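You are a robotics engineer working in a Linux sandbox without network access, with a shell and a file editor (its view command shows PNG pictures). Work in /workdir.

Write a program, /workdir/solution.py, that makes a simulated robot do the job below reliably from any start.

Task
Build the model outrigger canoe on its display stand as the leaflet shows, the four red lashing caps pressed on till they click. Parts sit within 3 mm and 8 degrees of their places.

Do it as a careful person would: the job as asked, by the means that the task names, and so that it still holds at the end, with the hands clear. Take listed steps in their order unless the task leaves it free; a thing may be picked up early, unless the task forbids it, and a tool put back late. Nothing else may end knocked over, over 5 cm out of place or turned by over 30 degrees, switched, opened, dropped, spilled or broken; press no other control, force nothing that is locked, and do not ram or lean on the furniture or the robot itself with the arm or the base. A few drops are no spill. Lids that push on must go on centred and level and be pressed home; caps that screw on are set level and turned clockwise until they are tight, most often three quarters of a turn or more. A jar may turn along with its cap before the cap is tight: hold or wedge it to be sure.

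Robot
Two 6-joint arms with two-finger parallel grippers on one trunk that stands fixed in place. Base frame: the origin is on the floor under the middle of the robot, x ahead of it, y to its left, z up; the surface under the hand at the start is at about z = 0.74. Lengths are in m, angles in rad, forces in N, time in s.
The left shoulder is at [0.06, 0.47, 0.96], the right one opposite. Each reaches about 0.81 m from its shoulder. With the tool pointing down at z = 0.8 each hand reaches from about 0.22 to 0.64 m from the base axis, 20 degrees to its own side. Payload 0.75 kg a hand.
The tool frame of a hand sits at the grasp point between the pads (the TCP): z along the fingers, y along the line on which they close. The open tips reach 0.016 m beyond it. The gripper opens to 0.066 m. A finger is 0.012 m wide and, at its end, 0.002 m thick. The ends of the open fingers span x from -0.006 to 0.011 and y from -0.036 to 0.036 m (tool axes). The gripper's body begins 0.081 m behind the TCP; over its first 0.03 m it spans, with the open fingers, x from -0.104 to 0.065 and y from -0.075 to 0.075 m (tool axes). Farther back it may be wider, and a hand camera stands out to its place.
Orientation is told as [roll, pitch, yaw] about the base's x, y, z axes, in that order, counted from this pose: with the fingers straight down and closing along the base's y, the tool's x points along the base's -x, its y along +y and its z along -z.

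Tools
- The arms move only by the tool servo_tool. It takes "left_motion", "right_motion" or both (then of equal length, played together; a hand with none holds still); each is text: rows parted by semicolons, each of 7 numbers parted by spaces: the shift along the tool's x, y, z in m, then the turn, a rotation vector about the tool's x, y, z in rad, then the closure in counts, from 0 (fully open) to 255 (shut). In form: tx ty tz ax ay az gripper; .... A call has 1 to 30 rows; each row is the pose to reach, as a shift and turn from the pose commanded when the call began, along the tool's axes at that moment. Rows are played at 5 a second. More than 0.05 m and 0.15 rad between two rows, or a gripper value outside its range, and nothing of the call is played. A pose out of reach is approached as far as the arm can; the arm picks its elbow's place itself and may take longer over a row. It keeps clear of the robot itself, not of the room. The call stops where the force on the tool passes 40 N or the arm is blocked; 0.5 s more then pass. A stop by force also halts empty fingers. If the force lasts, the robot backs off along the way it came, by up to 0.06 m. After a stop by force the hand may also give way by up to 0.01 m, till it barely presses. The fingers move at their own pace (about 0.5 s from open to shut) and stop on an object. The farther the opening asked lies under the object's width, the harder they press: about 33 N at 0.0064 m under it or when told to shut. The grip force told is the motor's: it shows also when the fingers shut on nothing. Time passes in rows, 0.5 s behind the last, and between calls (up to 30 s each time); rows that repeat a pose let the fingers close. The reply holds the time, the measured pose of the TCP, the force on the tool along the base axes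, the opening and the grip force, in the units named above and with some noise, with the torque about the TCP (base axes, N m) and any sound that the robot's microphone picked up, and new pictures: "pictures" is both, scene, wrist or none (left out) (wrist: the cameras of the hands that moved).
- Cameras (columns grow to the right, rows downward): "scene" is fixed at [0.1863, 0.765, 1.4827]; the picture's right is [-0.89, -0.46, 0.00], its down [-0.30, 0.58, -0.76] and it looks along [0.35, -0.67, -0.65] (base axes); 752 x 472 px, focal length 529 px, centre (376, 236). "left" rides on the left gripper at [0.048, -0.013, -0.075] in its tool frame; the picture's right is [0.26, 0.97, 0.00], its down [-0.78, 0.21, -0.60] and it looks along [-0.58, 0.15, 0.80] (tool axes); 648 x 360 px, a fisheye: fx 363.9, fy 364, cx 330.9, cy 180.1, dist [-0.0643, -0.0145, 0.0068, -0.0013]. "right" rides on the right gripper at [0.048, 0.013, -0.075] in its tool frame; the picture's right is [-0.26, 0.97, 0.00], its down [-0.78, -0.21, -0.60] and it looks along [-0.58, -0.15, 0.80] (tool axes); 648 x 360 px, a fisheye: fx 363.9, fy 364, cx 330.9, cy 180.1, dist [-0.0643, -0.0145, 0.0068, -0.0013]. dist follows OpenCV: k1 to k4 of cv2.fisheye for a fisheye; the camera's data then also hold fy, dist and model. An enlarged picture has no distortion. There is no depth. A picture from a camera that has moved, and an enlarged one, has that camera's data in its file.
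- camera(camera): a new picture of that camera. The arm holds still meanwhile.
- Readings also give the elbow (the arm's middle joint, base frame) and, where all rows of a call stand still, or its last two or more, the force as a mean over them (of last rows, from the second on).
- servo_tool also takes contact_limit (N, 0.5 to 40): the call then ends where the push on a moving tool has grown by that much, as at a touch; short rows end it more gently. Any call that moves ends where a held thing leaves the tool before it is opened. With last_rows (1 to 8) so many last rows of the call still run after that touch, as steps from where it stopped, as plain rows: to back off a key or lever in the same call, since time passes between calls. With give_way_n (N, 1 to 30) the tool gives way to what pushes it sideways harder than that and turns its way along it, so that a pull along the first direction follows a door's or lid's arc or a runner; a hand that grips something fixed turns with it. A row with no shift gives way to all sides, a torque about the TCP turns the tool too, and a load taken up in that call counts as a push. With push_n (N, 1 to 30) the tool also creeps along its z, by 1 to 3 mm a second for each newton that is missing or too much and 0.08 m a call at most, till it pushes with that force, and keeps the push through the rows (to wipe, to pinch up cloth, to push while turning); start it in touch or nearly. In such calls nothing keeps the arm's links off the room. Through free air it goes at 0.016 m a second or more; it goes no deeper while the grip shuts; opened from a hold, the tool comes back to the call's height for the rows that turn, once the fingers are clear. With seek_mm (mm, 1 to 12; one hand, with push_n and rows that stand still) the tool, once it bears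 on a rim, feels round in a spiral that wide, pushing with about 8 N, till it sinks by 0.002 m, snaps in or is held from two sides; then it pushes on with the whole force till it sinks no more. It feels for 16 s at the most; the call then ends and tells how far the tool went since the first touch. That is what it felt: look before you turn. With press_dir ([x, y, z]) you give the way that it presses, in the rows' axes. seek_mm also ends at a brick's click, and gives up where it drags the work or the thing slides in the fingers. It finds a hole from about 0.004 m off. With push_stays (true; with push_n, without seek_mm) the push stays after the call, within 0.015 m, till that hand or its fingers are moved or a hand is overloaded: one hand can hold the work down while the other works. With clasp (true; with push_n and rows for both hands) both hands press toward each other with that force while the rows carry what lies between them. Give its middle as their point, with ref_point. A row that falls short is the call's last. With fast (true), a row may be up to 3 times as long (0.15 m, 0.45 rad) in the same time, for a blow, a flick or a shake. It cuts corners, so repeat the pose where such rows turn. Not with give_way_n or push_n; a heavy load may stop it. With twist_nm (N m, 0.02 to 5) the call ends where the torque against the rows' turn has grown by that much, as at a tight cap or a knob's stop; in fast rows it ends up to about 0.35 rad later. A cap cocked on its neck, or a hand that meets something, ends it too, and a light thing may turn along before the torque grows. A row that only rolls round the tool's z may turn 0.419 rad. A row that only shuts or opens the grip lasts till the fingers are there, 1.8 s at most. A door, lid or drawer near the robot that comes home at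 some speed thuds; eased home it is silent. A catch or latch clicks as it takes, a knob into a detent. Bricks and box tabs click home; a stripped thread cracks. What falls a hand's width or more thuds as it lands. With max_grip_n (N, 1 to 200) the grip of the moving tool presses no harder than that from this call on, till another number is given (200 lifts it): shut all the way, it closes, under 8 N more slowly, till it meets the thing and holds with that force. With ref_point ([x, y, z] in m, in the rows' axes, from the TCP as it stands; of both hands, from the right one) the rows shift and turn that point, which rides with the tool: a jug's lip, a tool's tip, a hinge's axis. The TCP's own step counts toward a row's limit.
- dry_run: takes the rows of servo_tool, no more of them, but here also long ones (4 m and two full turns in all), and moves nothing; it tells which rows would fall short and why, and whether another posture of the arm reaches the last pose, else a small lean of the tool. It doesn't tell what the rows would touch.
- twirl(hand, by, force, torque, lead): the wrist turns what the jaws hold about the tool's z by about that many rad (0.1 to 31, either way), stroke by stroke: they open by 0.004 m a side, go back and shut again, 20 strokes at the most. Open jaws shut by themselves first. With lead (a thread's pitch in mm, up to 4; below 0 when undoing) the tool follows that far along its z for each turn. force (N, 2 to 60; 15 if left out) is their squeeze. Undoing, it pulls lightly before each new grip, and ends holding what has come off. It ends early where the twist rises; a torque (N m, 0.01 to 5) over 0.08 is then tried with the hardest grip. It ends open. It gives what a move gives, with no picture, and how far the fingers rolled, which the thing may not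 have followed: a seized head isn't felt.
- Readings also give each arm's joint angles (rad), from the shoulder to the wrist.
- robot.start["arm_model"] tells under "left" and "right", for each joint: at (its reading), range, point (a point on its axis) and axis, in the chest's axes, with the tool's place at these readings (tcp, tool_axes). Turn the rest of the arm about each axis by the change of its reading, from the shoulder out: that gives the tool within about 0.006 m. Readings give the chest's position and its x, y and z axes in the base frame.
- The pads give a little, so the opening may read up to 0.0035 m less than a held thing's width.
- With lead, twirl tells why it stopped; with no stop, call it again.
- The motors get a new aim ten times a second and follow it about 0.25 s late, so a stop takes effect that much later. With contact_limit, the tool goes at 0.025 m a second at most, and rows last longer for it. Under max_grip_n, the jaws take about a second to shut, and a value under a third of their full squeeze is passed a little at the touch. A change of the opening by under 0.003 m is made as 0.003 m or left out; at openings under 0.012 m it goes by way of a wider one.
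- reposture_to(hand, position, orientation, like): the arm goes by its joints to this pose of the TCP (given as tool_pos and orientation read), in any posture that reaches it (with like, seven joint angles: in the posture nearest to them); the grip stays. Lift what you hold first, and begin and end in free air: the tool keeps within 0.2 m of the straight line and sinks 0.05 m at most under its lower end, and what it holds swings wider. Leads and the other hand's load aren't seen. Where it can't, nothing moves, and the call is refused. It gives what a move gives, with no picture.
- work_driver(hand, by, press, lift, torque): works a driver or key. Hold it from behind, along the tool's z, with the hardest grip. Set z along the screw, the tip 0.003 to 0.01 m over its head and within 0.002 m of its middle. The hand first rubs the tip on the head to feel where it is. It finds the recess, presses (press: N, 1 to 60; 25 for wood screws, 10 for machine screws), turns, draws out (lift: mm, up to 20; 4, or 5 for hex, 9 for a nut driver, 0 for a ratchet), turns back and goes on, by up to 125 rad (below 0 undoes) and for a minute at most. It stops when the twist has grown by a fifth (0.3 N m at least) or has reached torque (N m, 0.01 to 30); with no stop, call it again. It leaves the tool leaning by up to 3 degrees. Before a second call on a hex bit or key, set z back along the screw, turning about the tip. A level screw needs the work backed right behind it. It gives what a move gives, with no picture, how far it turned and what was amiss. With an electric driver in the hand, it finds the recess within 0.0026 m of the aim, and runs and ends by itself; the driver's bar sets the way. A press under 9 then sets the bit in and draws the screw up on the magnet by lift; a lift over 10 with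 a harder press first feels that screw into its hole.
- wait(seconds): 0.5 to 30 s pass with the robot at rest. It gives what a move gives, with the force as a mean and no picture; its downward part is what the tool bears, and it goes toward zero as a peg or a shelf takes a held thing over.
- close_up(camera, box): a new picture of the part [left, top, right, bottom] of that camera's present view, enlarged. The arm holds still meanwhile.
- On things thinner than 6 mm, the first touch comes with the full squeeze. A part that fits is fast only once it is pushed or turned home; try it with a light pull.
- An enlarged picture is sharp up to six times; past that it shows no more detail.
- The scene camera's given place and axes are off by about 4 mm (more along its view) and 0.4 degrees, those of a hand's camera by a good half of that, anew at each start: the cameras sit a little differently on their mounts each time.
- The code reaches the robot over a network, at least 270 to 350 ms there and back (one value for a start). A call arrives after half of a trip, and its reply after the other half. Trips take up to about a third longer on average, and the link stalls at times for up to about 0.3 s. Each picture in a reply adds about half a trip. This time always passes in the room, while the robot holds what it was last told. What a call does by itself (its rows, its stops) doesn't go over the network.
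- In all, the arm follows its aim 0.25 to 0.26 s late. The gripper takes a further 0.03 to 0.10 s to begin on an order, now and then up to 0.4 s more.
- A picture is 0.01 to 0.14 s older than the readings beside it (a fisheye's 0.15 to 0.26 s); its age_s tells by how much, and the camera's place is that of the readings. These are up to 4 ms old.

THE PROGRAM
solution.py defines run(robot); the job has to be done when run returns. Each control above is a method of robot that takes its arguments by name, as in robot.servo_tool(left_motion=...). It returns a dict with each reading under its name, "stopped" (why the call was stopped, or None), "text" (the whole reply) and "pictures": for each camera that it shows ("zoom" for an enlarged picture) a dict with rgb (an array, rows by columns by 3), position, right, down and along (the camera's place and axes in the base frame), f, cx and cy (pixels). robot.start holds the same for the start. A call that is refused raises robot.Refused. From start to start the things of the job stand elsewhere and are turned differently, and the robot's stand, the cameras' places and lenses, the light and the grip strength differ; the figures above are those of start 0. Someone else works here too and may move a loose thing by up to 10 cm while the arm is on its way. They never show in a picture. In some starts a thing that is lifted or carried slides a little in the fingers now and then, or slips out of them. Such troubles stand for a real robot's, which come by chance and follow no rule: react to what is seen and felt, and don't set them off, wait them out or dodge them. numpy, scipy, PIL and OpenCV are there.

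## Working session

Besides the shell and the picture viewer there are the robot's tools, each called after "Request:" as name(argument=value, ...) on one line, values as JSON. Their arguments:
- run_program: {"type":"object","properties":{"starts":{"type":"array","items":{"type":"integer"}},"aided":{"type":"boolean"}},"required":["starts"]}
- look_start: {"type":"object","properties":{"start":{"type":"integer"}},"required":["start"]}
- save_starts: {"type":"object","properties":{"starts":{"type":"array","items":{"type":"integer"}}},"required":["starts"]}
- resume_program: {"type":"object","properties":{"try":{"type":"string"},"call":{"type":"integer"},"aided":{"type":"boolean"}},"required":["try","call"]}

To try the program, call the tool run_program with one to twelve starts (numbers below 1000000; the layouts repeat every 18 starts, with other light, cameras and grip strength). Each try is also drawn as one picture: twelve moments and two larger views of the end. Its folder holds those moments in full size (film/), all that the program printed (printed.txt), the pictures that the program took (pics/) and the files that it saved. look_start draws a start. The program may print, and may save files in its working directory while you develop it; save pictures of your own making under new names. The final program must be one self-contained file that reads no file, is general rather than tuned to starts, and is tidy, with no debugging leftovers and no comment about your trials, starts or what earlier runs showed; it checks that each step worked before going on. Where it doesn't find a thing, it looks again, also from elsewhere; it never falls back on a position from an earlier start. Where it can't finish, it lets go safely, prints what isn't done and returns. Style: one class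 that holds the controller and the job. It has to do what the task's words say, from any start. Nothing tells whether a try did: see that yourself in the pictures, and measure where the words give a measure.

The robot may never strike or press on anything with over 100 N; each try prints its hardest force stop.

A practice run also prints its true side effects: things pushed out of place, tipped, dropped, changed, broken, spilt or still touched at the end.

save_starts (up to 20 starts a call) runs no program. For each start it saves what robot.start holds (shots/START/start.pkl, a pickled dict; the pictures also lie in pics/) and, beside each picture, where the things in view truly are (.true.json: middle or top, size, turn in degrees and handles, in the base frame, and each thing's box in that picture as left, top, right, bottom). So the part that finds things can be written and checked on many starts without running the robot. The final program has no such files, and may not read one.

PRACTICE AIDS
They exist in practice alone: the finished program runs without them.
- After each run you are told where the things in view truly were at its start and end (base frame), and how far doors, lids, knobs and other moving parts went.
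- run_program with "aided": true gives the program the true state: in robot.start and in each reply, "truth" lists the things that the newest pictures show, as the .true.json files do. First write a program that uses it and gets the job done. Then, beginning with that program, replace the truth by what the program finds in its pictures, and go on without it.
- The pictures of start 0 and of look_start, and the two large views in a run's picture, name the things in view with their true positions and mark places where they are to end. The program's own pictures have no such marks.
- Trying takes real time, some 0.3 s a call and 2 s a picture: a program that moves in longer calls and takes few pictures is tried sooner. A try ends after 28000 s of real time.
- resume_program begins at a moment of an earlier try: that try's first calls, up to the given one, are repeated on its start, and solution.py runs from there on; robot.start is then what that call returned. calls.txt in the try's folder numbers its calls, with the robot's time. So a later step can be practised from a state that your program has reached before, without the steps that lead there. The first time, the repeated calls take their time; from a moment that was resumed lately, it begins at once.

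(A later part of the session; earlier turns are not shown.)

```bash
cd /workdir/src; cat sight.py body.py kit.py
```

```text
from shapes import *

# ------------------------------------------------------------------ edges in pictures

DIRECTIONS = 12
CHANNELS = np.array([[0.35, 0.45, 0.2], [1.5, -1.5, 0], [0.55, 0.55, -1.1]], np.float32)


def camera_frame(picture):
    u, _, v = np.linalg.svd(np.array([picture["right"], picture["down"], picture["along"]]).T)
    return frame(u @ v, picture["position"])


def make_view(picture):
    """A pinhole picture as log brightness and two log colour ratios."""
    rgb = np.asarray(picture["rgb"])
    image = np.log(cv2.GaussianBlur(rgb.astype(np.float32), (0, 0), 0.8) + 14) @ CHANNELS.T
    image[..., 1:] = cv2.GaussianBlur(image[..., 1:], (0, 0), 0.8)
    return Record(rgb=rgb, image=image, f=picture["f"], centre=np.array([picture["cx"], picture["cy"]]) - 0.5,
                  size=np.array(rgb.shape[1::-1]), distances=None, tones=None)


def project(view, points):
    return points[..., :2] / np.maximum(points[..., 2:], 1e-3) * view.f + view.centre


def inside(view, points):
    pixels = project(view, points)
    return (points[..., 2] > 0.03) & (pixels > 4).all(-1) & (pixels < view.size - 5).all(-1)


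def hidden(form, T, points, grow):
    """Which camera-frame points the shape at T hides, with its faces moved out by grow."""
    back = inverse(T)
    eye, rays = back[:3, 3], points @ T[:3, :3]
    lengths = norm(rays, axis=1)
    rays = rays / lengths[:, None]
    centres, radii = form.centres - eye, form.radii + max(grow, 0)
    at = rays @ centres.T
    ray, lump = np.nonzero(((centres**2).sum(1) - at**2 < radii**2) & (at - radii < lengths[:, None]) & (at + radii > 0))
    hit = np.zeros(len(points), bool)
    if len(ray):
        planes = form.planes[lump]
        slope = np.einsum("npk,nk->np", planes[..., :3], rays[ray])
        cross = (grow - planes[..., :3] @ eye - planes[..., 3]) / np.where(slope == 0, 1e-12, slope)
        enter, leave = np.where(slope < 0, cross, 0).max(1), np.where(slope >= 0, cross, np.inf).min(1)
        hit[ray[enter < np.minimum(leave, lengths[ray] - 0.3 * MM)]] = True
    return hit


def unhidden(points, keep, covers):
    for form, T, grow in covers:
        if len(keep):
            keep = keep[~hidden(form, T, points[keep], grow)]
    return keep


def thinned(items, count):
    return items if len(items) <= count else items[np.linspace(0, len(items) - 1, count).astype(int)]


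def outline(view, form, T, covers=(), count=300):
    """Points on those edges of the shape at T (camera frame) that the view should show."""
    E = form.edges
    to_eye = unit(inverse(T)[:3, 3] - (E[:, 0] + E[:, 1]) / 2)
    one, two = (E[:, 2] * to_eye).sum(1), (E[:, 3] * to_eye).sum(1)
    rim = ((one > 0) != (two > 0)) & (E[:, 3].any(1) | (one > 0.2))
    edge = np.nonzero(rim | (one > 0.05) & (two > 0.05) & form.sharp)[0]
    a, b = apply(T, E[edge, 0]), apply(T, E[edge, 1])
    lengths = norm(np.cross(b - a, unit(a + b)), axis=1) * view.f / np.maximum((a + b)[:, 2] / 2, 0.04)
    run = np.r_[0, np.cumsum(lengths)]
    at = np.arange(2, run[-1], 4)
    k = np.searchsorted(run, at) - 1
    edge, share = edge[k], (at - run[k]) / lengths[k]
    local = E[edge, 0] + share[:, None] * (E[edge, 1] - E[edge, 0])
    points = apply(T, local)
    shown = inside(view, points)
    for cut in form.cuts:
        shown &= ~((local > cut[:, 0]) & (local < cut[:, 1])).all(1)
    keep = thinned(unhidden(points, thinned(np.nonzero(shown)[0], 2 * count), [(form, T, -0.2 * MM), *covers]), count)
    edge, points = edge[keep], points[keep]
    ways = unit(E[edge, 1] - E[edge, 0])
    pixels = project(view, points)
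    along = unit(project(view, points + 1e-4 * ways @ T[:3, :3].T) - pixels)
    return Record(edge=edge, share=share[keep], local=local[keep], ways=ways, points=points, pixels=pixels, normals=along[:, ::-1] * [-1, 1])


def emphasis(normals):
    """Weights for edge points that let each direction count alike, so that the ends of a long thing matter as much as its sides."""
    weights = (normals @ np.linalg.inv(normals.T @ normals + (4 + 0.03 * len(normals)) * np.eye(2)) * normals).sum(1)
    return weights / weights.sum()


def pixel_motion(view, points):
    """The motion in pixels of camera-frame points per twist of them in that frame."""
    x, y, z = points.T
    gain = view.f / z
    per_shift = np.stack([np.c_[gain, 0 * z, -gain * x / z], np.c_[0 * z, gain, -gain * y / z]], 1)
    return np.concatenate([per_shift, np.cross(points[:, None], per_shift)], 2)


def edge_distances(view):
    """For each direction, every pixel's distance to the nearest edge of that direction."""
    if view.distances is None:
        smooth = cv2.GaussianBlur(view.image, (0, 0), 0.9)
        gx, gy = (cv2.Sobel(smooth, cv2.CV_32F, *order, scale=1 / 8) for order in ((1, 0), (0, 1)))
        a, b, c = (gx * gx).sum(2), (gx * gy).sum(2), (gy * gy).sum(2)
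        turn, size = np.arctan2(2 * b, a - c) / 2, 8000 * np.sqrt((a + c + np.hypot(a - c, 2 * b)) / 2)
        low = max(100, 3.2 * np.median(size[::4, ::4]))
        edges = cv2.Canny(*[np.clip(size * f(turn), -32000, 32000).astype(np.int16) for f in (np.cos, np.sin)], low, 1.7 * low, L2gradient=True) > 0
        aligned = [np.abs((turn * DIRECTIONS / np.pi - i + DIRECTIONS / 2) % DIRECTIONS - DIRECTIONS / 2) < 1.1 for i in range(DIRECTIONS)]
        view.distances = np.stack([np.minimum(cv2.distanceTransform((~(edges & m)).astype(np.uint8), cv2.DIST_L2, 3), 250) for m in aligned])
    return view.distances


def closeness(view, pixels, normals, tolerance):
    """From 1 where a point lies on an edge of its direction down to 0 at the tolerance."""
    direction = np.round(np.arctan2(normals[..., 1], normals[..., 0]) * DIRECTIONS / np.pi).astype(int) % DIRECTIONS
    at = np.round(pixels).astype(int)
    held = np.clip(at, 0, view.size - 1)
    near = 1 - (edge_distances(view)[direction, held[..., 1], held[..., 0]] / tolerance) ** 2
    return np.where((at == held).all(-1), np.maximum(near, 0), 0.15)


def hunt(view, pixels, normals, motion, covariance, budget=8000):
    """Searches, from coarse to fine, for the change that lays pixels + motion @ change on edges."""
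    some = thinned(np.arange(len(pixels)), 160)
    pixels, normals, motion = pixels[some], normals[some], motion[some]
    variance, axes = np.linalg.eigh(covariance)
    basis = axes * np.sqrt(np.maximum(variance, 0))
    across = np.einsum("ni,nij->nj", normals, motion) @ basis
    variance, axes = np.linalg.eigh(across.T @ across / len(pixels))
    basis, reach = basis @ axes[:, :-9:-1], np.sqrt(np.maximum(variance[:-9:-1], 1e-9))
    if reach[0] < 1.2:
        return np.zeros(len(basis))
    moves, step = (motion @ basis).astype(np.float32), 2.0
    while np.prod(2 * np.floor(3 * reach / step + 0.3) + 1) > budget:
        step *= 1.1
    grid = np.meshgrid(*[np.arange(-n, n + 1) * step / r for r, n in zip(reach, np.floor(3 * reach / step + 0.3))])
    tries = np.stack(grid, -1).reshape(-1, len(reach))
    tries, random = tries[(tries**2).sum(1) < 14], np.random.default_rng(0)
    while True:
        moved = pixels + (moves @ tries.T.astype(np.float32)).transpose(2, 0, 1)
        score = closeness(view, moved, normals, 1.5 * step + 1).mean(1) - 0.005 * (tries**2).sum(1)
        if step < 1.6:
            return basis @ tries[score.argmax()]
        best, rest = [], tries[np.argsort(-score)[:400]]
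        while len(rest) and len(best) < 24:
            best.append(rest[0])
            rest = rest[norm((rest - rest[0]) * reach, axis=1) > 0.8 * step]
        scatter = random.normal(size=(len(best), 60, len(reach))) * np.minimum(0.45 * step / reach, 0.6)
        tries, step = np.concatenate([best, (np.array(best)[:, None] + scatter).reshape(-1, len(reach))]), step * 0.65


def crossings(view, pixels, normals, reach):
    """The offsets and strengths of the edges that cross each point's normal."""
    steps = np.arange(-reach - 2, reach + 3, dtype=np.float32)
    lines = [cv2.remap(view.image, ((pixels + a * normals[:, ::-1] * [1, -1])[:, None] + steps[:, None] * normals[:, None]).astype(np.float32),
                       None, cv2.INTER_LINEAR, borderMode=cv2.BORDER_REPLICATE) for a in (-3, -1.5, 0, 1.5, 3)]
    mean = sum(lines) / len(lines)
    slope, sideways = norm(mean[:, 2:] - mean[:, :-2], axis=2) / 2, norm(lines[3] - lines[1], axis=2)[:, 2:-2] / 3
    a, b, c = slope[:, :-2], slope[:, 1:-1], slope[:, 2:]
    peak = (b >= a) & (b > c)
    offsets = steps[2:-2] + np.where(peak, (a - c) / np.minimum(2 * (a - 2 * b + c), -1e-9), 0)
    return offsets, peak * np.clip((b - 0.008) / 0.05, 0, 1) * np.clip(1.6 - 2 * sideways / (b + 1e-6), 0, 1)


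def nearest_crossing(offsets, strengths, expected, width):
    """For each point the likeliest of its crossings, and how far to trust it."""
    odds = strengths * np.exp(-0.5 * ((offsets - expected[:, None]) / width) ** 2)
    best = np.arange(len(odds)), odds.argmax(1)
    return offsets[best], odds[best] / (odds.sum(1) + 0.15)


# ------------------------------------------------------------------ finding a shape anywhere in a picture

BEARINGS = np.array([rotation(Z * 2.4 * i) @ [math.sqrt(1 - z * z), 0, z] for i, z in enumerate(np.linspace(-0.995, 0.995, 200))])
EDGE, AHEAD, SKIN, AROUND = slice(0, 64), slice(64, 128), slice(128, 168), slice(168, 192)


def tone_maps(view):
    """For each tone, how likely each pixel has it."""
    if view.tones is None:
        odds = np.array([np.exp(-0.5 * (((view.image - np.float32(view.table + mean)) / np.float32(wide)) ** 2) @ np.ones(3, np.float32))
                         for mean, wide in TONES.values()])
        view.tones = odds / (odds + odds[0] + 0.01)
    return view.tones


def open_pixels(view, covers):
    """The pixels that none of the covers fills."""
    mask = np.ones(view.size[::-1], np.uint8)
    for form, T, _ in covers:
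        for lump in form.lumps:
            points = apply(T, lump)
            if points[:, 2].max() > 0.02:
                points[:, 2] = np.maximum(points[:, 2], 0.012)
                cv2.fillConvexPoly(mask, cv2.convexHull(project(view, points).astype(np.int32)), 0)
    return np.pad(cv2.erode(mask, np.ones((7, 7), np.uint8))[2:-2, 2:-2], 2) > 0


def template(form, bearing):
    """What shows of a shape from one bearing, as points with a tone: on its edges, just ahead on these, on its skin and around it."""
    if bearing not in form.templates:
        R = swing(BEARINGS[bearing], -Z)
        T = frame(R, Z * 0.35 - R @ form.centre)
        line = outline(Record(f=900, centre=np.full(2, 4000), size=np.full(2, 8000)), form, T)
        edge = np.searchsorted(np.cumsum(emphasis(line.normals)), np.linspace(0.004, 0.996, EDGE.stop))
        facing = np.nonzero((form.normals @ BEARINGS[bearing] > 0.3) & (form.tones > 0))[0]
        shown = unhidden(apply(T, form.skin), thinned(facing, 160), [(form, T, -0.2 * MM)])
        inward = unit(form.centres[norm(form.centres - form.skin[shown, None], axis=2).argmin(1)] - form.skin[shown])
        around = np.concatenate([line.points + side * 4 * MM * np.c_[line.normals, 0 * line.share] for side in (-1, 1)])
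        around = apply(inverse(T), around[~hidden(form, T, 2 * around, 2 * MM)])
        parts = ((line.local[edge], 0), (line.local[edge] + MM * line.ways[edge], 0),
                 (form.skin[shown] + 0.7 * MM * inward, form.tones[shown]), (around, form.tone))
        form.templates[bearing] = np.concatenate([
            np.resize(thinned(np.c_[points, tone + 0 * points[:, 0]], part.stop - part.start), (part.stop - part.start, 4))
            for (points, tone), part in zip(parts, (EDGE, AHEAD, SKIN, AROUND))], dtype=np.float32)
    return form.templates[bearing]


def likeness(views, form, poses, tolerance):
    """For each pose: how well the shape's edges and its tones match the views' free pixels, and the share that lies on those."""
    sums = 0
    for view in views:
        R, p = np.split((view.back @ poses)[:, :3].astype(np.float32), [3], 2)
        bearings, which = np.unique((((R * -p).sum(1) - form.centre) @ BEARINGS.T).argmax(1), return_inverse=True)
        model = np.array([template(form, bearing) for bearing in bearings])[which]
        pixels = project(view, model[..., :3] @ R.transpose(0, 2, 1) + p.transpose(0, 2, 1))
        x, y = np.moveaxis(np.clip(pixels + 0.5, 0, view.size - 1).astype(int), -1, 0)
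        shown, values = view.free[y, x], tone_maps(view)[model[..., 3].astype(int), y, x]
        values[:, EDGE] = closeness(view, pixels[:, EDGE], (pixels[:, AHEAD] - pixels[:, EDGE])[..., ::-1] * [-1, 1],
                                    2 + tolerance * view.f / np.median(norm(p, axis=1)))
        sums = sums + np.array([[(values * shown)[:, part].sum(1), shown[:, part].sum(1)] for part in (EDGE, SKIN, AROUND)])
    edges, skin, around = sums[:, 0] / (sums[:, 1] + 0.1)
    return np.c_[edges, skin - 0.6 * around, sums[0, 1] / EDGE.stop / len(views)]


def merit(likes):
    """One number from the three that likeness gives; what is hidden counts as a mediocre match."""
    return 0.4 + (likes[..., :2] @ [0.6, 0.4] - 0.4) * likes[..., 2]


def best_poses(views, form, poses, shift, turn, pivot, count=20, axes=np.eye(3)):
    """Keeps the poses that match best and improves them, in steps that start at shift (mm) and turn about the axes.

    Gives the distinct poses that are left, the best first, and their likeness.
    """
    random, shift, turn = np.random.default_rng(0), np.broadcast_to(shift, 3) * MM, np.broadcast_to(turn, 3)
    pixel = min(np.median(norm((view.back @ poses)[:, :3, 3], axis=1)) / view.f for view in views)
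    reach, scale = max(shift.max(), turn.max() * form.radius / 2), 1.0
    marks = form.centre + form.radius * np.r_[np.eye(3), np.zeros((1, 3))] * 0.5
    while True:
        likes = np.concatenate([likeness(views, form, part, scale * reach) for part in np.array_split(poses, len(poses) // 1500 + 1)])
        rest, best = np.argsort(-merit(likes))[:40 * count], []
        spots = marks @ poses[:, :3, :3].transpose(0, 2, 1) + poses[:, None, :3, 3]
        while len(rest) and len(best) < count:
            best.append(rest[0])
            rest = rest[norm(spots[rest] - spots[rest[0]], axis=2).mean(1) > max(1.5 * scale * reach, 0.25 * form.radius)]
        poses, scale = poses[best], scale * 0.62
        if scale * reach < 0.5 * pixel:
            return poses, likes[best]
        steps = random.normal(size=(len(poses), 40, 6)) * np.r_[shift, turn] * scale * np.linspace(0, 1.8, 40)[:, None]
        steps, poses = steps.reshape(-1, 6), np.repeat(poses, 40, 0)
        fixed = poses[:, :3, :3] @ pivot + poses[:, :3, 3]
        poses[:, :3, :3] = Rotation.from_rotvec(steps[:, 3:] @ axes.T).as_matrix() @ poses[:, :3, :3]
        poses[:, :3, 3] = fixed + steps[:, :3] @ axes.T - poses[:, :3, :3] @ pivot
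from sight import *

# ------------------------------------------------------------------ the gripper

FINGERS = {side: finger_shape(side) for side in (-1, 1)}
PAD = np.array([3.5, 0, 11]) * MM
WIDEST = 0.066
CLOSURES = ([0, 0.0099, 0.019, 0.035, 0.05, WIDEST], [255, 220, 180, 120, 60, 0])
STIFFNESS = np.array([43, 265, 227, 10.4, 37, 10.4])
WOBBLE = np.array([1.5, 2, 2, 3, 3, 3]) * 1e-3
# Friction leaves each joint this far from its aim (rad), after turning backward and forward.
LAG = np.array([[3.8, 52, 11.5, 2.6, 4.7, 4.5], [-3.1, 2.5, -1, -3.6, -5.2, -3.2]]) * 1e-3
# A joint that moves at all ends up about this far from where it should.
JITTER = np.array([1.3, 2.5, 2.5, 2.2, 2.8, 2.5]) * 1e-3


def gripper_body(hand):
    """The rail, wrist, motor and camera."""
    y = -13 * SIDE[hand]
    return [box(-23, 23, -79, 79, -109, -74), box(-37, 32, -34, 34, -225, -100), box(-110, -37, -26, 26, -149, -97), box(23, 69, y - 15, y + 15, -99, -72)]


JAWS = [*[loft([oblong(-2, 9, 0, s * 2, 16), oblong(-32, 32, s * 5, s * 28, -62)]) for s in (-1, 1)],
        *[box(-32, 32, s * 5, s * 28, -80, -62) for s in (-1, 1)]]
BODY = {hand: shape(*gripper_body(hand)) for hand in HANDS}
GRIPPER = {hand: shape(*JAWS, *gripper_body(hand)) for hand in HANDS}
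GRIPPER_SIDES = np.array([-1, 1, -1, 1, 0, 0, 0, 0])
GRIPPER_SLACK = np.array([0, 0, 2, 2, 4, 4, 4, 3]) * MM
LIMBS = {1: shape(box(-30, 85, -55, 55, -30, 325)), 2: shape(box(-28, 28, -42, 42, -25, 300))}


def gripper_gap(hand, points, opening):
    """The least gap between the gripper and points in the tool's frame."""
    near = points[(np.abs(points - [-0.02, 0, -0.1]) < [0.125, 0.115, 0.155]).all(1)]
    if not len(near):
        return 0.03
    planes = GRIPPER[hand].planes[:, :6]
    reach = planes[..., 3] - planes[..., 1] * GRIPPER_SIDES[:, None] * opening / 2 - GRIPPER_SLACK[:, None]
    return (planes[..., :3].reshape(-1, 3) @ near.T + reach.reshape(-1, 1)).reshape(-1, 6, len(near)).max(1).min()


def gripper_points(hand, opening, step=1):
    """Points on the gripper's surface, in the tool's frame."""
    return np.concatenate([BODY[hand].skin[::6 * step**2], *[form.skin[::step] + Y * side * opening / 2 for side, form in FINGERS.items()]])


def tip_height(T, opening):
    """How high the lowest corner of the fingertips is."""
    x, y, z, height = np.moveaxis(T[..., 2, :], -1, 0)
    return height + z * 0.016 + np.minimum(x * -0.002, x * 0.009) - np.abs(y) * (opening / 2 + 0.002)


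def body_height(hand, T):
    return (T[..., 2, :3] @ BODY[hand].corners.T).min(-1) + T[..., 2, 3]


def spread_for(width):
    """The opening with which the fingers go around something of this width."""
    return np.minimum(WIDEST, width + 13 * MM)


def raised(T, width):
    """A grasp's pose, moved up a little where the fingertips would touch the table."""
    return shifted(T, np.clip(TABLE + 1.5 * MM - tip_height(T, spread_for(width)), 0, 5 * MM)[..., None] * Z)


def skewed(T, width, askew):
    """A grasp's pose turned about the vertical, and the width it has to span: the fingers turn the part as they close."""
    R, pad = rotation(Z * askew), T[..., :3, :3] @ PAD + T[..., :3, 3]
    return shifted(frame(R) @ T, pad - pad @ R.T), width / math.cos(askew) + 0.022 * abs(math.tan(askew))
from body import *

# ------------------------------------------------------------------ the kit


def site(point, closing, up, width, most=120, turns=1):
    """The grasps at a point of a part: the pads close along closing, and the tool leans from -up about that line."""
    grasps = []
    for lean, flip, turn in itertools.product(np.radians(np.arange(-most, most + 1, 12)), (1, -1), range(turns)):
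        spin = rotation(up * np.pi * turn / turns)
        y, z = spin @ unit(np.array(closing)) * flip, spin @ rotation(unit(np.array(closing)) * lean) @ -up
        R = np.c_[np.cross(y, z), y, z]
        grasps.append(Record(T=frame(R, np.array(point) * MM - R @ PAD), point=np.array(point) * MM, width=width * MM))
    return grasps


def edgewise(point, closing, width):
    """The grasps on the edges of a flat part, which are the only ones while it lies on a face."""
    return [grasp for side in (-1, 1) for grasp in site(point, closing, side * Y, width, 60)]


def rest(form, weight_at, down):
    """The pose on a table, with its weight over the origin, of a shape that lies on the face its weight bears on along down."""
    faces = ConvexHull(form.corners).equations
    heights = -faces[:, :3] @ weight_at - faces[:, 3]
    face = np.argmax(faces[:, :3] @ down / heights)
    R = swing(faces[face, :3], -Z)
    return frame(R, Z * heights[face] - R @ weight_at)


def kind(form, turns, weight_at, downs, *sites):
    """A kind of part: its shape, the turns about z that leave it alike, its centre of mass, how it can lie and its grasps."""
    grasps = [grasp for grasps in sites for grasp in grasps
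              if min(gripper_gap(hand, apply(inverse(grasp.T), form.skin), grasp.width + 6 * MM) for hand in HANDS) > 0]
    turns, weight_at = np.array([placed(yaw=2 * np.pi * i / turns) for i in range(turns)]), np.array(weight_at) * MM
    return Record(form=form, turns=turns, weight_at=weight_at, grasps=grasps, rests=[rest(form, weight_at, down) for down in downs],
                  gaps={}, tools=np.array([turns @ grasp.T for grasp in grasps]), widths=np.array([[grasp.width] for grasp in grasps]))


def sail_sites(top, heights):
    widths = np.interp([*heights, 36], [15, top], [10.8, 5.6])
    return [site((0, 0, z), Y, Z, width) for z, width in zip(heights, widths)] + [edgewise((0, 0, 36), X, widths[-1])]


KINDS = {
    "stand": kind(stand_shape(), 1, (0, 0, 7), [-Z], *[site((s * x, y, 24), Y, Z, width, 48) for s in (-1, 1) for x, y, width in ((50, -61, 37), (60, 55, 56.4))]),
    "float": kind(float_shape(), 2, (0, 0, 11), [-Z, Y], *[site((x, 0, 9), Y, Z, 20.6, 72) for x in (0, 24)]),
    "hull": kind(hull_shape(), 2, (0, 0, 20), [-Z, Y], *[site((x, 0, 25), Y, Z, 45.5, 60) for x in (0, 23)]),
    "seat": kind(seat_shape(), 2, (0, 0, 12), [-Z, X, Z], *[site((0, y, 14), X, Z, 14, 180) for y in (0, 17)], site((0, 0, 16.5), Y, Z, 51.8, 180)),
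    "boom": kind(boom_shape(), 2, (0, 0, 4.5), [-Z, X, unit(Z + X * 0.9)], *[site((0, y, 6), X, Z, 14.2, 180) for y in (0, 28, 52)]),
    "cap": kind(cap_shape(), 24, (0, 0, 8), [-Z, Z, X], site((0, 0, 10), Y, Z, 15.6, 180)),
    "platform": kind(platform_shape(), 2, (0, 0, 4), [-Z, unit(Z + Y * 0.4)], *[site((x, 0, 6), Y, Z, 46, 72) for x in (0, 20, 60)]),
    "tiki": kind(tiki_shape(), 1, (0, 0, 24), [-Z, X, Y, -X, -Y], site((0, 0, 35), Y, Z, 21.6, 96, 8), site((0, 0, 9), Y, Z, 20.2, 120, 2)),
    "drum": kind(drum_shape(), 24, (0, 0, 16), [-Z, Z, X], site((0, 0, 19), Y, Z, 24.4, 180)),
    "prow": kind(prow_shape(), 1, (-20, 0, 9), [Y, -Y], *[site((x, 0, z), Y, Z, 11.6) for x, z in ((-6, 8), (-28, 12), (-52, 22))],
                 edgewise((-24, 0, 10.5), (0.27, 0, 0.96), 13.5), edgewise((-42, 0, 16), (0.45, 0, 0.89), 11.5)),
    "stern": kind(stern_shape(), 1, (15, 0, 26), [Y, -Y], *[site((x, 0, z), Y, Z, 11.6) for x, z in ((8, 14), (20, 36), (26, 62))],
                  edgewise((21, 0, 38), (0.96, 0, -0.27), 17)),
    "paddle": kind(paddle_shape(), 2, (0, 0, 70), [Y], site((0, 0, 88), Y, Z, 4.2), site((0, 0, 50), Y, Z, 6.4), edgewise((0, 0, 50), X, 6.4)),
    "large_sail": kind(large_sail_shape(), 1, (25, 0, 125), [Y, -Y], *sail_sites(230, (40, 75, 125, 195))),
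    "small_sail": kind(small_sail_shape(), 1, (17, 0, 100), [Y, -Y], *sail_sites(170, (40, 72, 102, 137))),
    "paddle_rack": kind(paddle_rack_shape(), 2, (0, 0, 2), [-Z]),
    "post_rack": kind(post_rack_shape(), 2, (0, 0, 2), [-Z]),
    "sail_rack": kind(sail_rack_shape(), 2, (0, 0, 2), [-Z]),
    "rail": kind(rail_shape(), 2, (0, 0, 2), [-Z]),
}


# The flat tops that a part may lie on: half their length, half their width and their height.
TOPS = {"stand": np.array([150, 87.5, 12]) * MM, "rail": np.array([4.7, 61.2, 4.4]) * MM,
        **{name: KINDS[name].form.corners.max(0) for name in KINDS if name.endswith("rack")}}
# The parts that come in racks: the rack, how far from its middle the slots are, how high the part's origin is and how it leans.
SLOTS = {"large_sail": ("sail_rack", 66, 4, 0.05), "small_sail": ("sail_rack", 66, 4, 0.05), "paddle": ("paddle_rack", 40.3, 4, 0),
         "stern": ("post_rack", 75, 19.3, 0.035), "prow": ("post_rack", 75, 19.3, -0.06)}
# The order in which things are looked for: large ones first, so that they can't be taken for small ones.
KIT = ("stand", "hull", "float", "post_rack", "sail_rack", "paddle_rack", "large_sail", "small_sail", "stern", "paddle", "paddle", "platform",
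       "boom", "boom", "rail", "prow", "drum", "tiki", "seat", "seat", "seat", "cap", "cap", "cap", "cap")


def leaflet():
    """The steps in the leaflet's order.

    Each has a part's place on the stand (mm), how deep the part goes in, and its joints: the step that holds it there
    and the point of the part that first engages.
    """
    steps = []

    def step(name, place, depth, *joints):
        steps.append(Record(kind=name, T=placed(*place), depth=depth * MM, thing=None, done=False, clicked=False,
                            hosts=[host for host, _ in joints], points=np.array([point for _, point in joints]) * MM))
        return steps[-1]

    keel, foot = 22.2, (0, 0, 0)
    deck = keel + 39.6
    stand = step("stand", (0, 0, 0), 0)
    outrigger = step("float", (0, -61, keel), 12, (stand, (-50, 0, 0)), (stand, (50, 0, 0)))
    hull = step("hull", (0, 55, keel), 12, (stand, (-60, 0, 0)), (stand, (60, 0, 0)))
    for x in (46, 0, -46):
        step("seat", (x, 55, deck - 13.2), 13.2, (hull, foot))
    booms = [step("boom", (x, -3, deck), 19.4, (hull, (0, 58, 0)), (outrigger, (0, -58, 0))) for x in (85, -85)]
    for host, x in itertools.product((hull, outrigger), (85, -85)):
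        step("cap", (x, host.T[1, 3] / MM, deck + 9.5), 9.9, (host, foot))
    platform = step("platform", (0, -3, deck + 9.8), 9.2, (booms[0], (85, 0, 0)), (booms[1], (-85, 0, 0)))
    step("tiki", (-36, -3, deck + 18.8), 10, (platform, foot))
    step("drum", (36, -3, deck + 18.8), 10, (platform, foot))
    step("prow", (-178, 55, deck), 15.2, (hull, (0, 0, -15.2)))
    step("stern", (178, 55, deck), 15.2, (hull, (0, 0, -15.2)))
    for x in (128.3, -128.3):
        step("paddle", (x, -5.3, 14), 16.3, (stand, foot))
    step("large_sail", (-128, 55, deck - 14), 14, (hull, foot))
    step("small_sail", (128, 55, deck - 14), 14, (hull, foot))
    return steps
```

```bash
cd /workdir/src; cat core.py
```

```text
from kit import *

# The shares of an outline that a picture has to bear out.
POOR, FAIR = 0.38, 0.5
WALL = 0.76


class Setback(Exception):
    """A step did not go as planned."""


class Core:
    def __init__(self, robot):
        self.robot, self.reading = robot, robot.start
        self.covariance, self.things, self.arms, self.nodes = np.zeros((0, 0)), [], {}, []
        self.random, self.steps = np.random.default_rng(0), leaflet()
        self.scene = self.camera("scene", None, camera_frame(robot.start["pictures"]["scene"]), spread([4, 4, 7], 0.007))
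        for hand in HANDS:
            arm = self.arms[hand] = Record(
                hand=hand, base=self.node(None, frame(p=SHOULDER[hand]), spread([5, 5, 2], 0.006)),
                offset=np.zeros(6), offset_at=self.reserve(np.diag([0.02, 0.012, 0.015, 0.05, 0.04, 0.03]) ** 2),
                wobble=np.zeros(6), wobble_at=self.reserve(np.diag(WOBBLE) ** 2),
                aim=None, closure=0, lag=LAG.copy(), seen_from=self.joints(hand), load=None, grasp=None, held_at=0)
            mount = inverse(self.read_tool(hand)) @ camera_frame(robot.start["pictures"][hand])
            arm.camera = self.camera(hand, arm, mount, spread([1.8, 1.8, 2.8], 0.004))

    # -------------------------------------------------------------- where things are
    # One Kalman filter holds the errors of the arms and cameras and the pose of every thing.

    def reserve(self, covariance):
        first = len(self.covariance)
        self.covariance = np.pad(self.covariance, (0, 6))
        self.covariance[first:, first:] = covariance
        return slice(first, first + 6)

    def node(self, parent, T, covariance, **fields):
        self.nodes.append(Record(parent=parent, T=T, at=self.reserve(covariance), **fields))
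        return self.nodes[-1]

    def camera(self, name, parent, T, covariance):
        picture = self.robot.start["pictures"][name]
        return self.node(parent, T, covariance, name=name, table=None, size=np.array(np.shape(picture["rgb"])[1::-1]),
                         focal=np.array([picture["f"], picture.get("fy", picture["f"])]),
                         centre=np.array([picture["cx"], picture["cy"]]), dist=picture.get("dist") if parent else None)

    def add(self, name, form=None):
        self.things.append(self.node(None, np.eye(4), np.zeros((6, 6)), kind=name, form=form or KINDS[name].form, found=False, fallen=False, blocked=False, step=None))
        return self.things[-1]

    def the(self, name):
        return next(thing for thing in self.things if thing.kind == name)

    def read_tool(self, hand):
        R = Rotation.from_euler("xyz", self.reading[hand + "_orientation"]).as_matrix() @ DOWN
        return frame(R, self.reading[hand + "_tool_pos"])

    def joints(self, hand):
        return joints_for(hand, self.read_tool(hand))

    def frames(self, hand, q):
        """Where the joints and the tool truly are when the joints read q."""
        arm = self.arms[hand]
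        return arm.base.T @ frame(p=-SHOULDER[hand]) @ links(hand, q + arm.offset + arm.wobble)

    def solve(self, hand, T):
        """What the joints read when the tool truly is at T."""
        arm = self.arms[hand]
        return joints_for(hand, shifted(inverse(arm.base.T) @ T, SHOULDER[hand])) - arm.offset - arm.wobble

    def tool(self, hand):
        return self.frames(hand, self.joints(hand))[-1]

    def opening(self, hand):
        return self.reading[hand + "_grip_width"]

    def pose(self, node):
        """The pose in the base frame of an arm's tool, a camera or a thing."""
        if node is None:
            return np.eye(4)
        return self.tool(node.hand) if hasattr(node, "hand") else self.pose(node.parent) @ node.T

    def middle(self, thing):
        return apply(self.pose(thing), thing.form.centre)

    def sensitivity(self, node):
        """The node's twist, in its own frame, per change of the filter's state."""
        J = np.zeros((6, len(self.covariance)))
        if hasattr(node, "hand"):
            J[:, node.offset_at] = J[:, node.wobble_at] = jacobian(node.hand, self.joints(node.hand) + node.offset)
            J[:, node.base.at] = adjoint(inverse(self.pose(node)) @ node.base.T)
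        elif node is not None:
            J = adjoint(inverse(node.T)) @ self.sensitivity(node.parent)
            if node.at:
                J[:, node.at] += np.eye(6)
        return J

    def nudge(self, change):
        for arm in self.arms.values():
            arm.offset, arm.wobble = arm.offset + change[arm.offset_at], arm.wobble + change[arm.wobble_at]
        for node in self.nodes:
            node.T = node.T @ twist(change[node.at])

    def remember(self):
        keys = "T", "parent", "found", "offset", "wobble"
        return [(node, {key: vars(node)[key] for key in keys if key in vars(node)}) for node in (*self.nodes, *self.arms.values())], self.covariance.copy()

    def restore(self, memory):
        for node, values in memory[0]:
            vars(node).update(values)
        self.covariance = memory[1].copy()

    def loosen(self, thing, shift, turn, about=None):
        """Adds doubt about a thing's pose: in mm and rad along the base axes, or the axes of the frame about."""
        A = adjoint(inverse(self.pose(thing)) @ (frame(p=self.middle(thing)) if about is None else about))
        self.covariance[thing.at, thing.at] += A @ spread(shift, turn) @ A.T

    def put(self, thing, parent, T):
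        """Sets a thing's pose on its parent, forgetting what was known of it."""
        thing.parent, thing.T, thing.found = parent, T, True
        self.covariance[thing.at] = self.covariance[:, thing.at] = 0

    def attach(self, thing, parent):
        """Lets a thing ride on another parent from now on."""
        T = inverse(self.pose(parent)) @ self.pose(thing)
        F = np.eye(len(self.covariance))
        F[thing.at] = self.sensitivity(thing) - adjoint(inverse(T)) @ self.sensitivity(parent)
        thing.parent, thing.T, self.covariance = parent, T, F @ self.covariance @ F.T

    def assume(self, thing, W, shift, turn, host=None):
        """Takes it that a thing is at W, within these mm and rad along the base axes."""
        T = self.pose(thing)
        about = frame(p=self.middle(thing))
        back = inverse(about)
        J = adjoint(back @ T) @ self.sensitivity(thing) - adjoint(back @ self.pose(host)) @ self.sensitivity(host)
        miss, K = untwist(back @ W @ inverse(T) @ about), self.covariance @ J.T
        weights = np.linalg.inv(J @ K + spread(shift, turn))
        self.nudge(K @ weights @ miss)
        self.covariance = self.covariance - K @ weights @ K.T

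    def age(self, arm):
        """The part of the joints' errors that depends on the posture changes as the arm moves."""
        q = self.joints(arm.hand)
        keep, arm.seen_from = math.exp(-0.01 - norm(q - arm.seen_from) / 1.5), q
        arm.wobble = arm.wobble * keep
        self.covariance[arm.wobble_at] *= keep
        self.covariance[:, arm.wobble_at] *= keep
        self.covariance[arm.wobble_at, arm.wobble_at] += np.diag(WOBBLE) ** 2 * (1 - keep**2)

    # -------------------------------------------------------------- seeing

    def photograph(self, camera, points, margin=0.008):
        """An enlarged picture around these points."""
        for arm in self.arms.values():
            self.age(arm)
        local = apply(inverse(self.pose(camera)), np.atleast_2d(points))
        off = np.minimum(np.arccos(unit(local)[:, 2]), 1.1)
        bent = np.tan(off) if camera.dist is None else off * np.polyval([*camera.dist[::-1], 1], off**2)
        pixels = unit(local[:, :2]) * bent[:, None] * camera.focal + camera.centre
        middle = np.clip((pixels.min(0) + pixels.max(0)) / 2, 12, camera.size - 12)
        halves = np.abs(pixels - middle).max(0) + margin * camera.focal / norm(local, axis=1).min()
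        if camera.dist is None:
            halves = camera.size * np.clip((halves / camera.size).max(), 0.06, 0.5)
            middle = np.clip(middle, halves, camera.size - halves)
        else:
            half = np.clip(halves.max(), 36, 250)
            middle[0] = np.clip(middle[0], half, camera.size[0] - half)
            halves = np.minimum(half, np.minimum(middle, camera.size - middle))
        reply = self.robot.close_up(camera=camera.name, box=[int(round(x)) for x in (*(middle - halves), *(middle + halves))])
        view = make_view(reply["pictures"]["zoom"])
        view.camera, view.table = camera, camera.table
        return view

    def fingers(self, arm):
        """The two fingers, as things that ride on the arm."""
        return [Record(kind=None, form=form, parent=arm, T=frame(p=Y * side * self.opening(arm.hand) / 2), at=None) for side, form in FINGERS.items()]

    def bodies(self, eye):
        """All that can stand in the way of a camera: the thing, its shape, its pose and a margin."""
        found = [(thing, thing.form, self.pose(thing), 0.0) for thing in self.things if thing.found]
        for hand, arm in self.arms.items():
            frames = self.frames(hand, self.joints(hand))
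            found += [("finger", finger.form, frames[-1] @ finger.T, 0.8 * MM) for finger in self.fingers(arm)]
            if eye is not arm.camera:
                found += [("arm", BODY[hand], frames[-1], 0.0), *[("arm", form, frames[i], 0.0) for i, form in LIMBS.items()]]
        return found

    def covers(self, view):
        """The bodies in the view, with their poses in the camera's frame."""
        back = inverse(self.pose(view.camera))
        corner = math.atan(norm(np.maximum(np.abs(view.centre), np.abs(view.size - view.centre))) / view.f)
        found = [(thing, form, back @ T, grow) for thing, form, T, grow in self.bodies(view.camera)]
        return [item for item, p in zip(found, [apply(T, form.centre) for _, form, T, _ in found])
                if norm(p) < item[1].radius or math.acos(p[2] / norm(p)) < corner + math.asin(item[1].radius / norm(p))]

    def expose(self, view, ignored=()):
        """Readies a view for a search: its free pixels are those that no known body but the ignored ones fills."""
        view.back = inverse(self.pose(view.camera))
        view.free = open_pixels(view, [(form, T, grow) for thing, form, T, grow in self.covers(view) if not any(thing is t for t in ignored)])
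        return view

    def outlines(self, view, things, count=300):
        back, covers = inverse(self.pose(view.camera)), self.covers(view)
        lines = []
        for thing in things:
            T = back @ self.pose(thing)
            way = unit(apply(T, thing.form.centre))
            near = [(form, W, grow) for other, form, W, grow in covers if other is not thing and (thing.kind or other != "finger")
                    and norm(np.cross(apply(W, form.centre), way)) < form.radius + 1.5 * thing.form.radius]
            lines.append(outline(view, thing.form, T, near, count))
            lines[-1].T = T
        return lines

    def seen_sensitivity(self, view, things, lines):
        camera = self.sensitivity(view.camera)
        return np.vstack([adjoint(line.T) @ self.sensitivity(thing) - camera for thing, line in zip(things, lines)])

    def align(self, view, things):
        """Lays the things' outlines on the view's edges and updates the filter.

        Gives the share of each thing's outline that is matched, or NaN for one that is out of sight.
        """
        total, size = np.zeros(len(self.covariance)), 6 * len(things)
        blocks = [slice(i, i + 6) for i in range(0, size, 6)]
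        for share in (1, 0.08):
            lines = self.outlines(view, things, 150)
            if sum(len(line.points) for line in lines) < 15:
                return np.full(len(things), np.nan)
            J = self.seen_sensitivity(view, things, lines)
            S = J @ self.covariance @ J.T
            motion = np.concatenate([pixel_motion(view, line.points) @ np.eye(size)[block] for line, block in zip(lines, blocks)])
            change = hunt(view, *[np.concatenate([vars(line)[key] for line in lines]) for key in ("pixels", "normals")], motion, S * share)
            if not change.any():
                break
            step = self.covariance @ J.T @ np.linalg.solve(S + 1e-12 * np.eye(size), change)
            self.nudge(step)
            total += step
        for reach, width in ((9, 4), (5, 2.2), (4, 1.4)):
            lines = self.outlines(view, things)
            J = self.seen_sensitivity(view, things, lines)
            S, change, found = J @ self.covariance @ J.T, np.zeros(size), []
            for thing, line, block in zip(things, lines, blocks):
                A = adjoint(line.T @ frame(p=thing.form.centre))
                doubt = 0.12 if thing.kind else 0.3
                depth = np.r_[apply(line.T, thing.form.centre), 0, 0, 0] * doubt * MM / thing.form.radius
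                S[block, block] += A @ spread(doubt, doubt * MM / thing.form.levers) @ A.T + np.outer(depth, depth)
                if len(line.points) > 9:
                    rows = np.einsum("ni,nij->nj", line.normals, pixel_motion(view, line.points))
                    found.append((block, rows, emphasis(line.normals), crossings(view, line.pixels, line.normals, reach), 0.25 * MM * view.f / line.points[:, 2]))
            for _ in range(3):
                information, pull, scores = np.zeros((size, size)), np.zeros(size), np.full(len(things), np.nan)
                for block, rows, shares, (offsets, strengths), blur in found:
                    offset, trust = nearest_crossing(offsets, strengths, rows @ change[block], np.hypot(width, 0.7 * blur)[:, None])
                    weighted = rows.T * trust / (4 + 4 * blur**2)
                    information[block, block], pull[block] = weighted @ rows, weighted @ offset
                    scores[block.start // 6] = trust @ shares
                gain = np.linalg.inv(np.eye(size) + information @ S)
                weights = gain @ (pull + information @ J @ total)
                change = S @ weights - J @ total
            step = self.covariance @ J.T @ weights - total
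            self.nudge(step)
            total += step
        K = self.covariance @ J.T
        self.covariance = self.covariance - K @ gain @ information @ K.T
        self.covariance = (self.covariance + self.covariance.T) / 2
        return scores

    def match(self, view, things):
        """Aligns the things, leaving out those that the view does not bear out."""
        memory, scores, kept = self.remember(), np.full(len(things), np.nan), np.arange(len(things))
        while len(kept):
            scores[kept] = self.align(view, [things[i] for i in kept])
            if not (scores[kept] < POOR).any():
                break
            self.restore(memory)
            kept = kept[scores[kept] >= POOR]
        return scores

    # -------------------------------------------------------------- keeping clear

    def rides_on(self, thing, carrier):
        return thing is carrier or getattr(thing, "parent", None) is not None and self.rides_on(thing.parent, carrier)

    def cloud(self, without=()):
        """Points on all the things that are neither held nor among or upon those in without."""
        return np.concatenate([np.zeros((0, 3))] + [
            apply(self.pose(thing), thing.form.skin) for thing in self.things
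            if thing.found and not any(self.rides_on(thing, carrier) for carrier in (*without, *self.arms.values()))])

    def arm_cloud(self, hand, q, opening, load=None):
        """Points on an arm and on its load (a shape and its pose in the hand)."""
        frames = self.frames(hand, q)
        return np.concatenate([apply(frames[-1], gripper_points(hand, opening)), apply(frames[2], LIMBS[2].skin[::12]),
                               *([apply(frames[-1] @ load[1], load[0].skin)] if load else [])])

    def load(self, hand):
        held = self.arms[hand].load
        return held and (held.form, held.T)

    def obstacles(self, hand, without=()):
        other = OTHER[hand]
        held = self.arms[other].load
        load = None if any(held is thing for thing in without) else self.load(other)
        return np.concatenate([self.cloud(without), self.arm_cloud(other, self.joints(other), self.opening(other), load)])

    def clearance(self, hand, q, points, opening, load=None, floor=TABLE):
        """The gap between the arm with its load and the points or the table."""
        frames = self.frames(hand, q)
        tool = frames[-1]
        local = (points - tool[:3, 3]) @ tool[:3, :3]
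        gap = min(tip_height(tool, opening) + 6 * MM - floor, body_height(hand, tool) - 4 * MM - floor, gripper_gap(hand, local, opening))
        elbow, way = frames[2][:3, 3], frames[2][:3, 2]
        high = points[points[:, 2] > min(frames[4][2, 3], elbow[2]) - 0.08] - elbow
        if len(high):
            gap = min(gap, norm(high - np.clip(high @ way, 0, FOREARM)[:, None] * way, axis=1).min() - 0.038)
        if load:
            form, T = load
            local = apply(inverse(T), local)
            local = local[((local > form.corners.min(0) - 0.03) & (local < form.corners.max(0) + 0.03)).all(1)]
            if len(local):
                gap = min(gap, (form.hull[:, :3] @ local.T + form.hull[:, 3:]).max(0).min())
            corners = apply(tool @ T, form.corners)
            gap = min(gap, corners[:, 2].min() - floor, WALL - corners[:, 0].max())
        return gap

    def route(self, hand, goal, opening):
        """Joint waypoints from where the arm is to the goal, clear of everything."""
        start, points, load = self.joints(hand), self.obstacles(hand), self.load(hand)
        ends = [(q, self.clearance(hand, q, points, opening, load)) for q in (start, goal)]
        sweep, known = load[0].radius if load else 0, {}

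        def length(a, b):
            return norm((a - b) * [0.6, 0.6, 0.45, 0.25 + sweep, 0.25 + sweep, 0.12 + sweep])

        def free(a, b, margin):
            key = a.tobytes(), b.tobytes(), margin
            if key not in known:
                known[key] = all(
                    self.clearance(hand, q, points, opening, load) > min(margin, *[gap - 1.5 * MM + 0.1 * length(q, end) for end, gap in ends])
                    for q in self.random.permutation(np.linspace(a, b, int(length(a, b) / 0.015) + 2)))
            return known[key]

        def exits(q):
            T = self.frames(hand, q)[-1]
            inward = unit((SHOULDER[hand] - T[:3, 3]) * [1, 1, 0])
            ways = [Z * 0.04, -T[:3, 2] * 0.06, Z * 0.1, -T[:3, 2] * 0.13, Z * 0.1 + inward * 0.04, Z * 0.2 + inward * 0.1]
            return [q] + [p for p in (self.solve(hand, shifted(T, way)) for way in ways) if leeway(p) > -0.03]

        scatter = self.random.normal(size=(40, 6)) * [0.3, 0.35, 0.3, 0.2, 0.3, 0.3] * np.linspace(0.4, 1.4, 40)[:, None]
        middles = [[]] + [[q] for q in (start + goal) / 2 + scatter - [0, 0.3, 0, 0, 0, 0] if leeway(q) > 0]
        paths = [[start, a, *middle, b, goal] for a, b, middle in itertools.product(exits(start), exits(goal), middles)]
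        paths.sort(key=lambda path: sum(map(length, path, path[1:])) + 0.1 * len(path))
        for margin in (20 * MM, 8 * MM):
            for path in paths:
                if all(free(a, b, margin) for a, b in zip([path[0], path[-2], *path[1:-2]], [path[1], path[-1], *path[2:-1]])):
                    return [b for a, b in zip(path, path[1:]) if b is not a]
        raise Setback("no free way for the %s hand" % hand)

    # -------------------------------------------------------------- moving

    def lag(self, arm, q, way):
        """How far the joints stay off their aims after turning this way; a joint that is to rest gets the middle."""
        lag = arm.lag * self.lag_scale(q)
        return lag.mean(0) + (lag[1] - lag[0]) / 2 * np.clip(way / 1.2e-3, -1, 1)

    @staticmethod
    def lag_scale(q):
        scale = np.ones((2, 6))
        scale[0, 1] = max(0.3, (UPPER_ARM[0] * math.cos(q[1]) + UPPER_ARM[2] * math.sin(q[1]) + FOREARM * math.sin(q[1] + q[2])) / 0.5)
        return scale

    def send(self, hand, aims, **options):
        """Plays these aims for the tool, one a row; a stop is a setback."""
        arm, rows = self.arms[hand], []
        for aim in aims:
            last = rows[-1] if rows else arm.aim
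            count = int(max(norm(aim[:3, 3] - last[:3, 3]) / 0.048, angle(aim, last) / 0.145)) + 1
            rows += [between(last, aim, i / count) for i in range(1, count + 1)]
        for first in range(0, len(rows), 30):
            back, part = inverse(arm.aim), rows[first:first + 30]
            text = "; ".join(" ".join("%.6f" % x for x in untwist(back @ row)) + " %d" % arm.closure for row in part)
            self.reading = self.robot.servo_tool(**{hand + "_motion": text}, **options)
            arm.aim = part[-1]
            if self.reading["stopped"] or any("out of reach" in key for key in self.reading):
                arm.aim = self.read_tool(hand)
                raise Setback("the %s hand was stopped: %s" % (hand, self.reading["stopped"] or "out of reach"))

    def play(self, hand, path, speed=0.2, learn=True, **options):
        """Runs the arm through joint waypoints, aiming ahead of each joint by its lag."""
        arm, start, aims = self.arms[hand], self.joints(hand), []
        for a, b in zip([start, *path], path):
            count = int(norm((b - a) * [0.6, 0.5, 0.4, 0.2, 0.2, 0.2]) / (0.2 * speed)) + 1
            aims += [q - self.lag(arm, q, b - a) for q in np.linspace(a, b, count + 1)[0 if count > 1 and not aims else 1:]]
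        aims = np.clip(aims, JOINT_RANGE[0] - 0.06, JOINT_RANGE[1] + 0.025)
        self.send(hand, [tool_at(hand, q) for q in aims], **options)
        if learn and len(path) == 1:
            way = path[-1] - start
            self.learn(arm, aims[-1], way * ((np.abs(way) > 5e-3) & (np.abs(way) < 0.15)), 0.15)

    def learn(self, arm, aim, way, gain):
        """Updates the lag of the joints that have just turned toward their aims."""
        q = self.joints(arm.hand)
        behind = (q - aim) / self.lag_scale(q)
        for joint in np.nonzero(way)[0]:
            at = int(way[joint] > 0), joint
            arm.lag[at] += gain * np.clip(behind[at] - arm.lag[at], -0.009, 0.009)

    def inch(self, hand, way, gain=0.3):
        """Turns some joints a little, and leaves all aims where friction holds the joints best."""
        arm, q = self.arms[hand], self.joints(hand)
        aim = q + way - self.lag(arm, q, np.sign(way))
        self.send(hand, [tool_at(hand, p) for p in (aim, aim, q + way - self.lag(arm, q, 0 * way))])
        self.learn(arm, aim, way, gain)

    def travel(self, hand, T, opening=None, speed=0.25):
        """Goes to T around all that is in the way, setting the fingers to the opening meanwhile."""
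        goal = self.solve(hand, T)
        if leeway(goal) < -0.04:
            raise Setback("out of the %s hand's reach" % hand)
        path = self.route(hand, goal, max(opening or 0, self.opening(hand)))
        if opening is not None:
            self.arms[hand].closure = int(np.interp(opening, *CLOSURES))
        self.play(hand, path, speed)

    def slide(self, hand, T, speed=0.06, **options):
        """Moves the tool to T on a straight line."""
        start = self.tool(hand)
        count = int(max(norm(T[:3, 3] - start[:3, 3]) / 0.035, angle(T, start) / 0.2)) + 1
        self.play(hand, [self.solve(hand, between(start, T, i / count)) for i in range(1, count + 1)], speed, **options)

    def grip(self, hand, opening, **options):
        arm = self.arms[hand]
        arm.closure = int(np.interp(opening, *CLOSURES))
        self.send(hand, [arm.aim] * 2, **options)

    def anchor(self, hand, q):
        """Goes to q by the joints, which also makes the arm's aim known."""
        aim = tool_at(hand, q)
        orientation = Rotation.from_matrix(aim[:3, :3] @ DOWN).as_euler("xyz")
        self.reading = self.robot.reposture_to(hand=hand, position=aim[:3, 3].tolist(), orientation=orientation.tolist())
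        self.arms[hand].aim = aim
```

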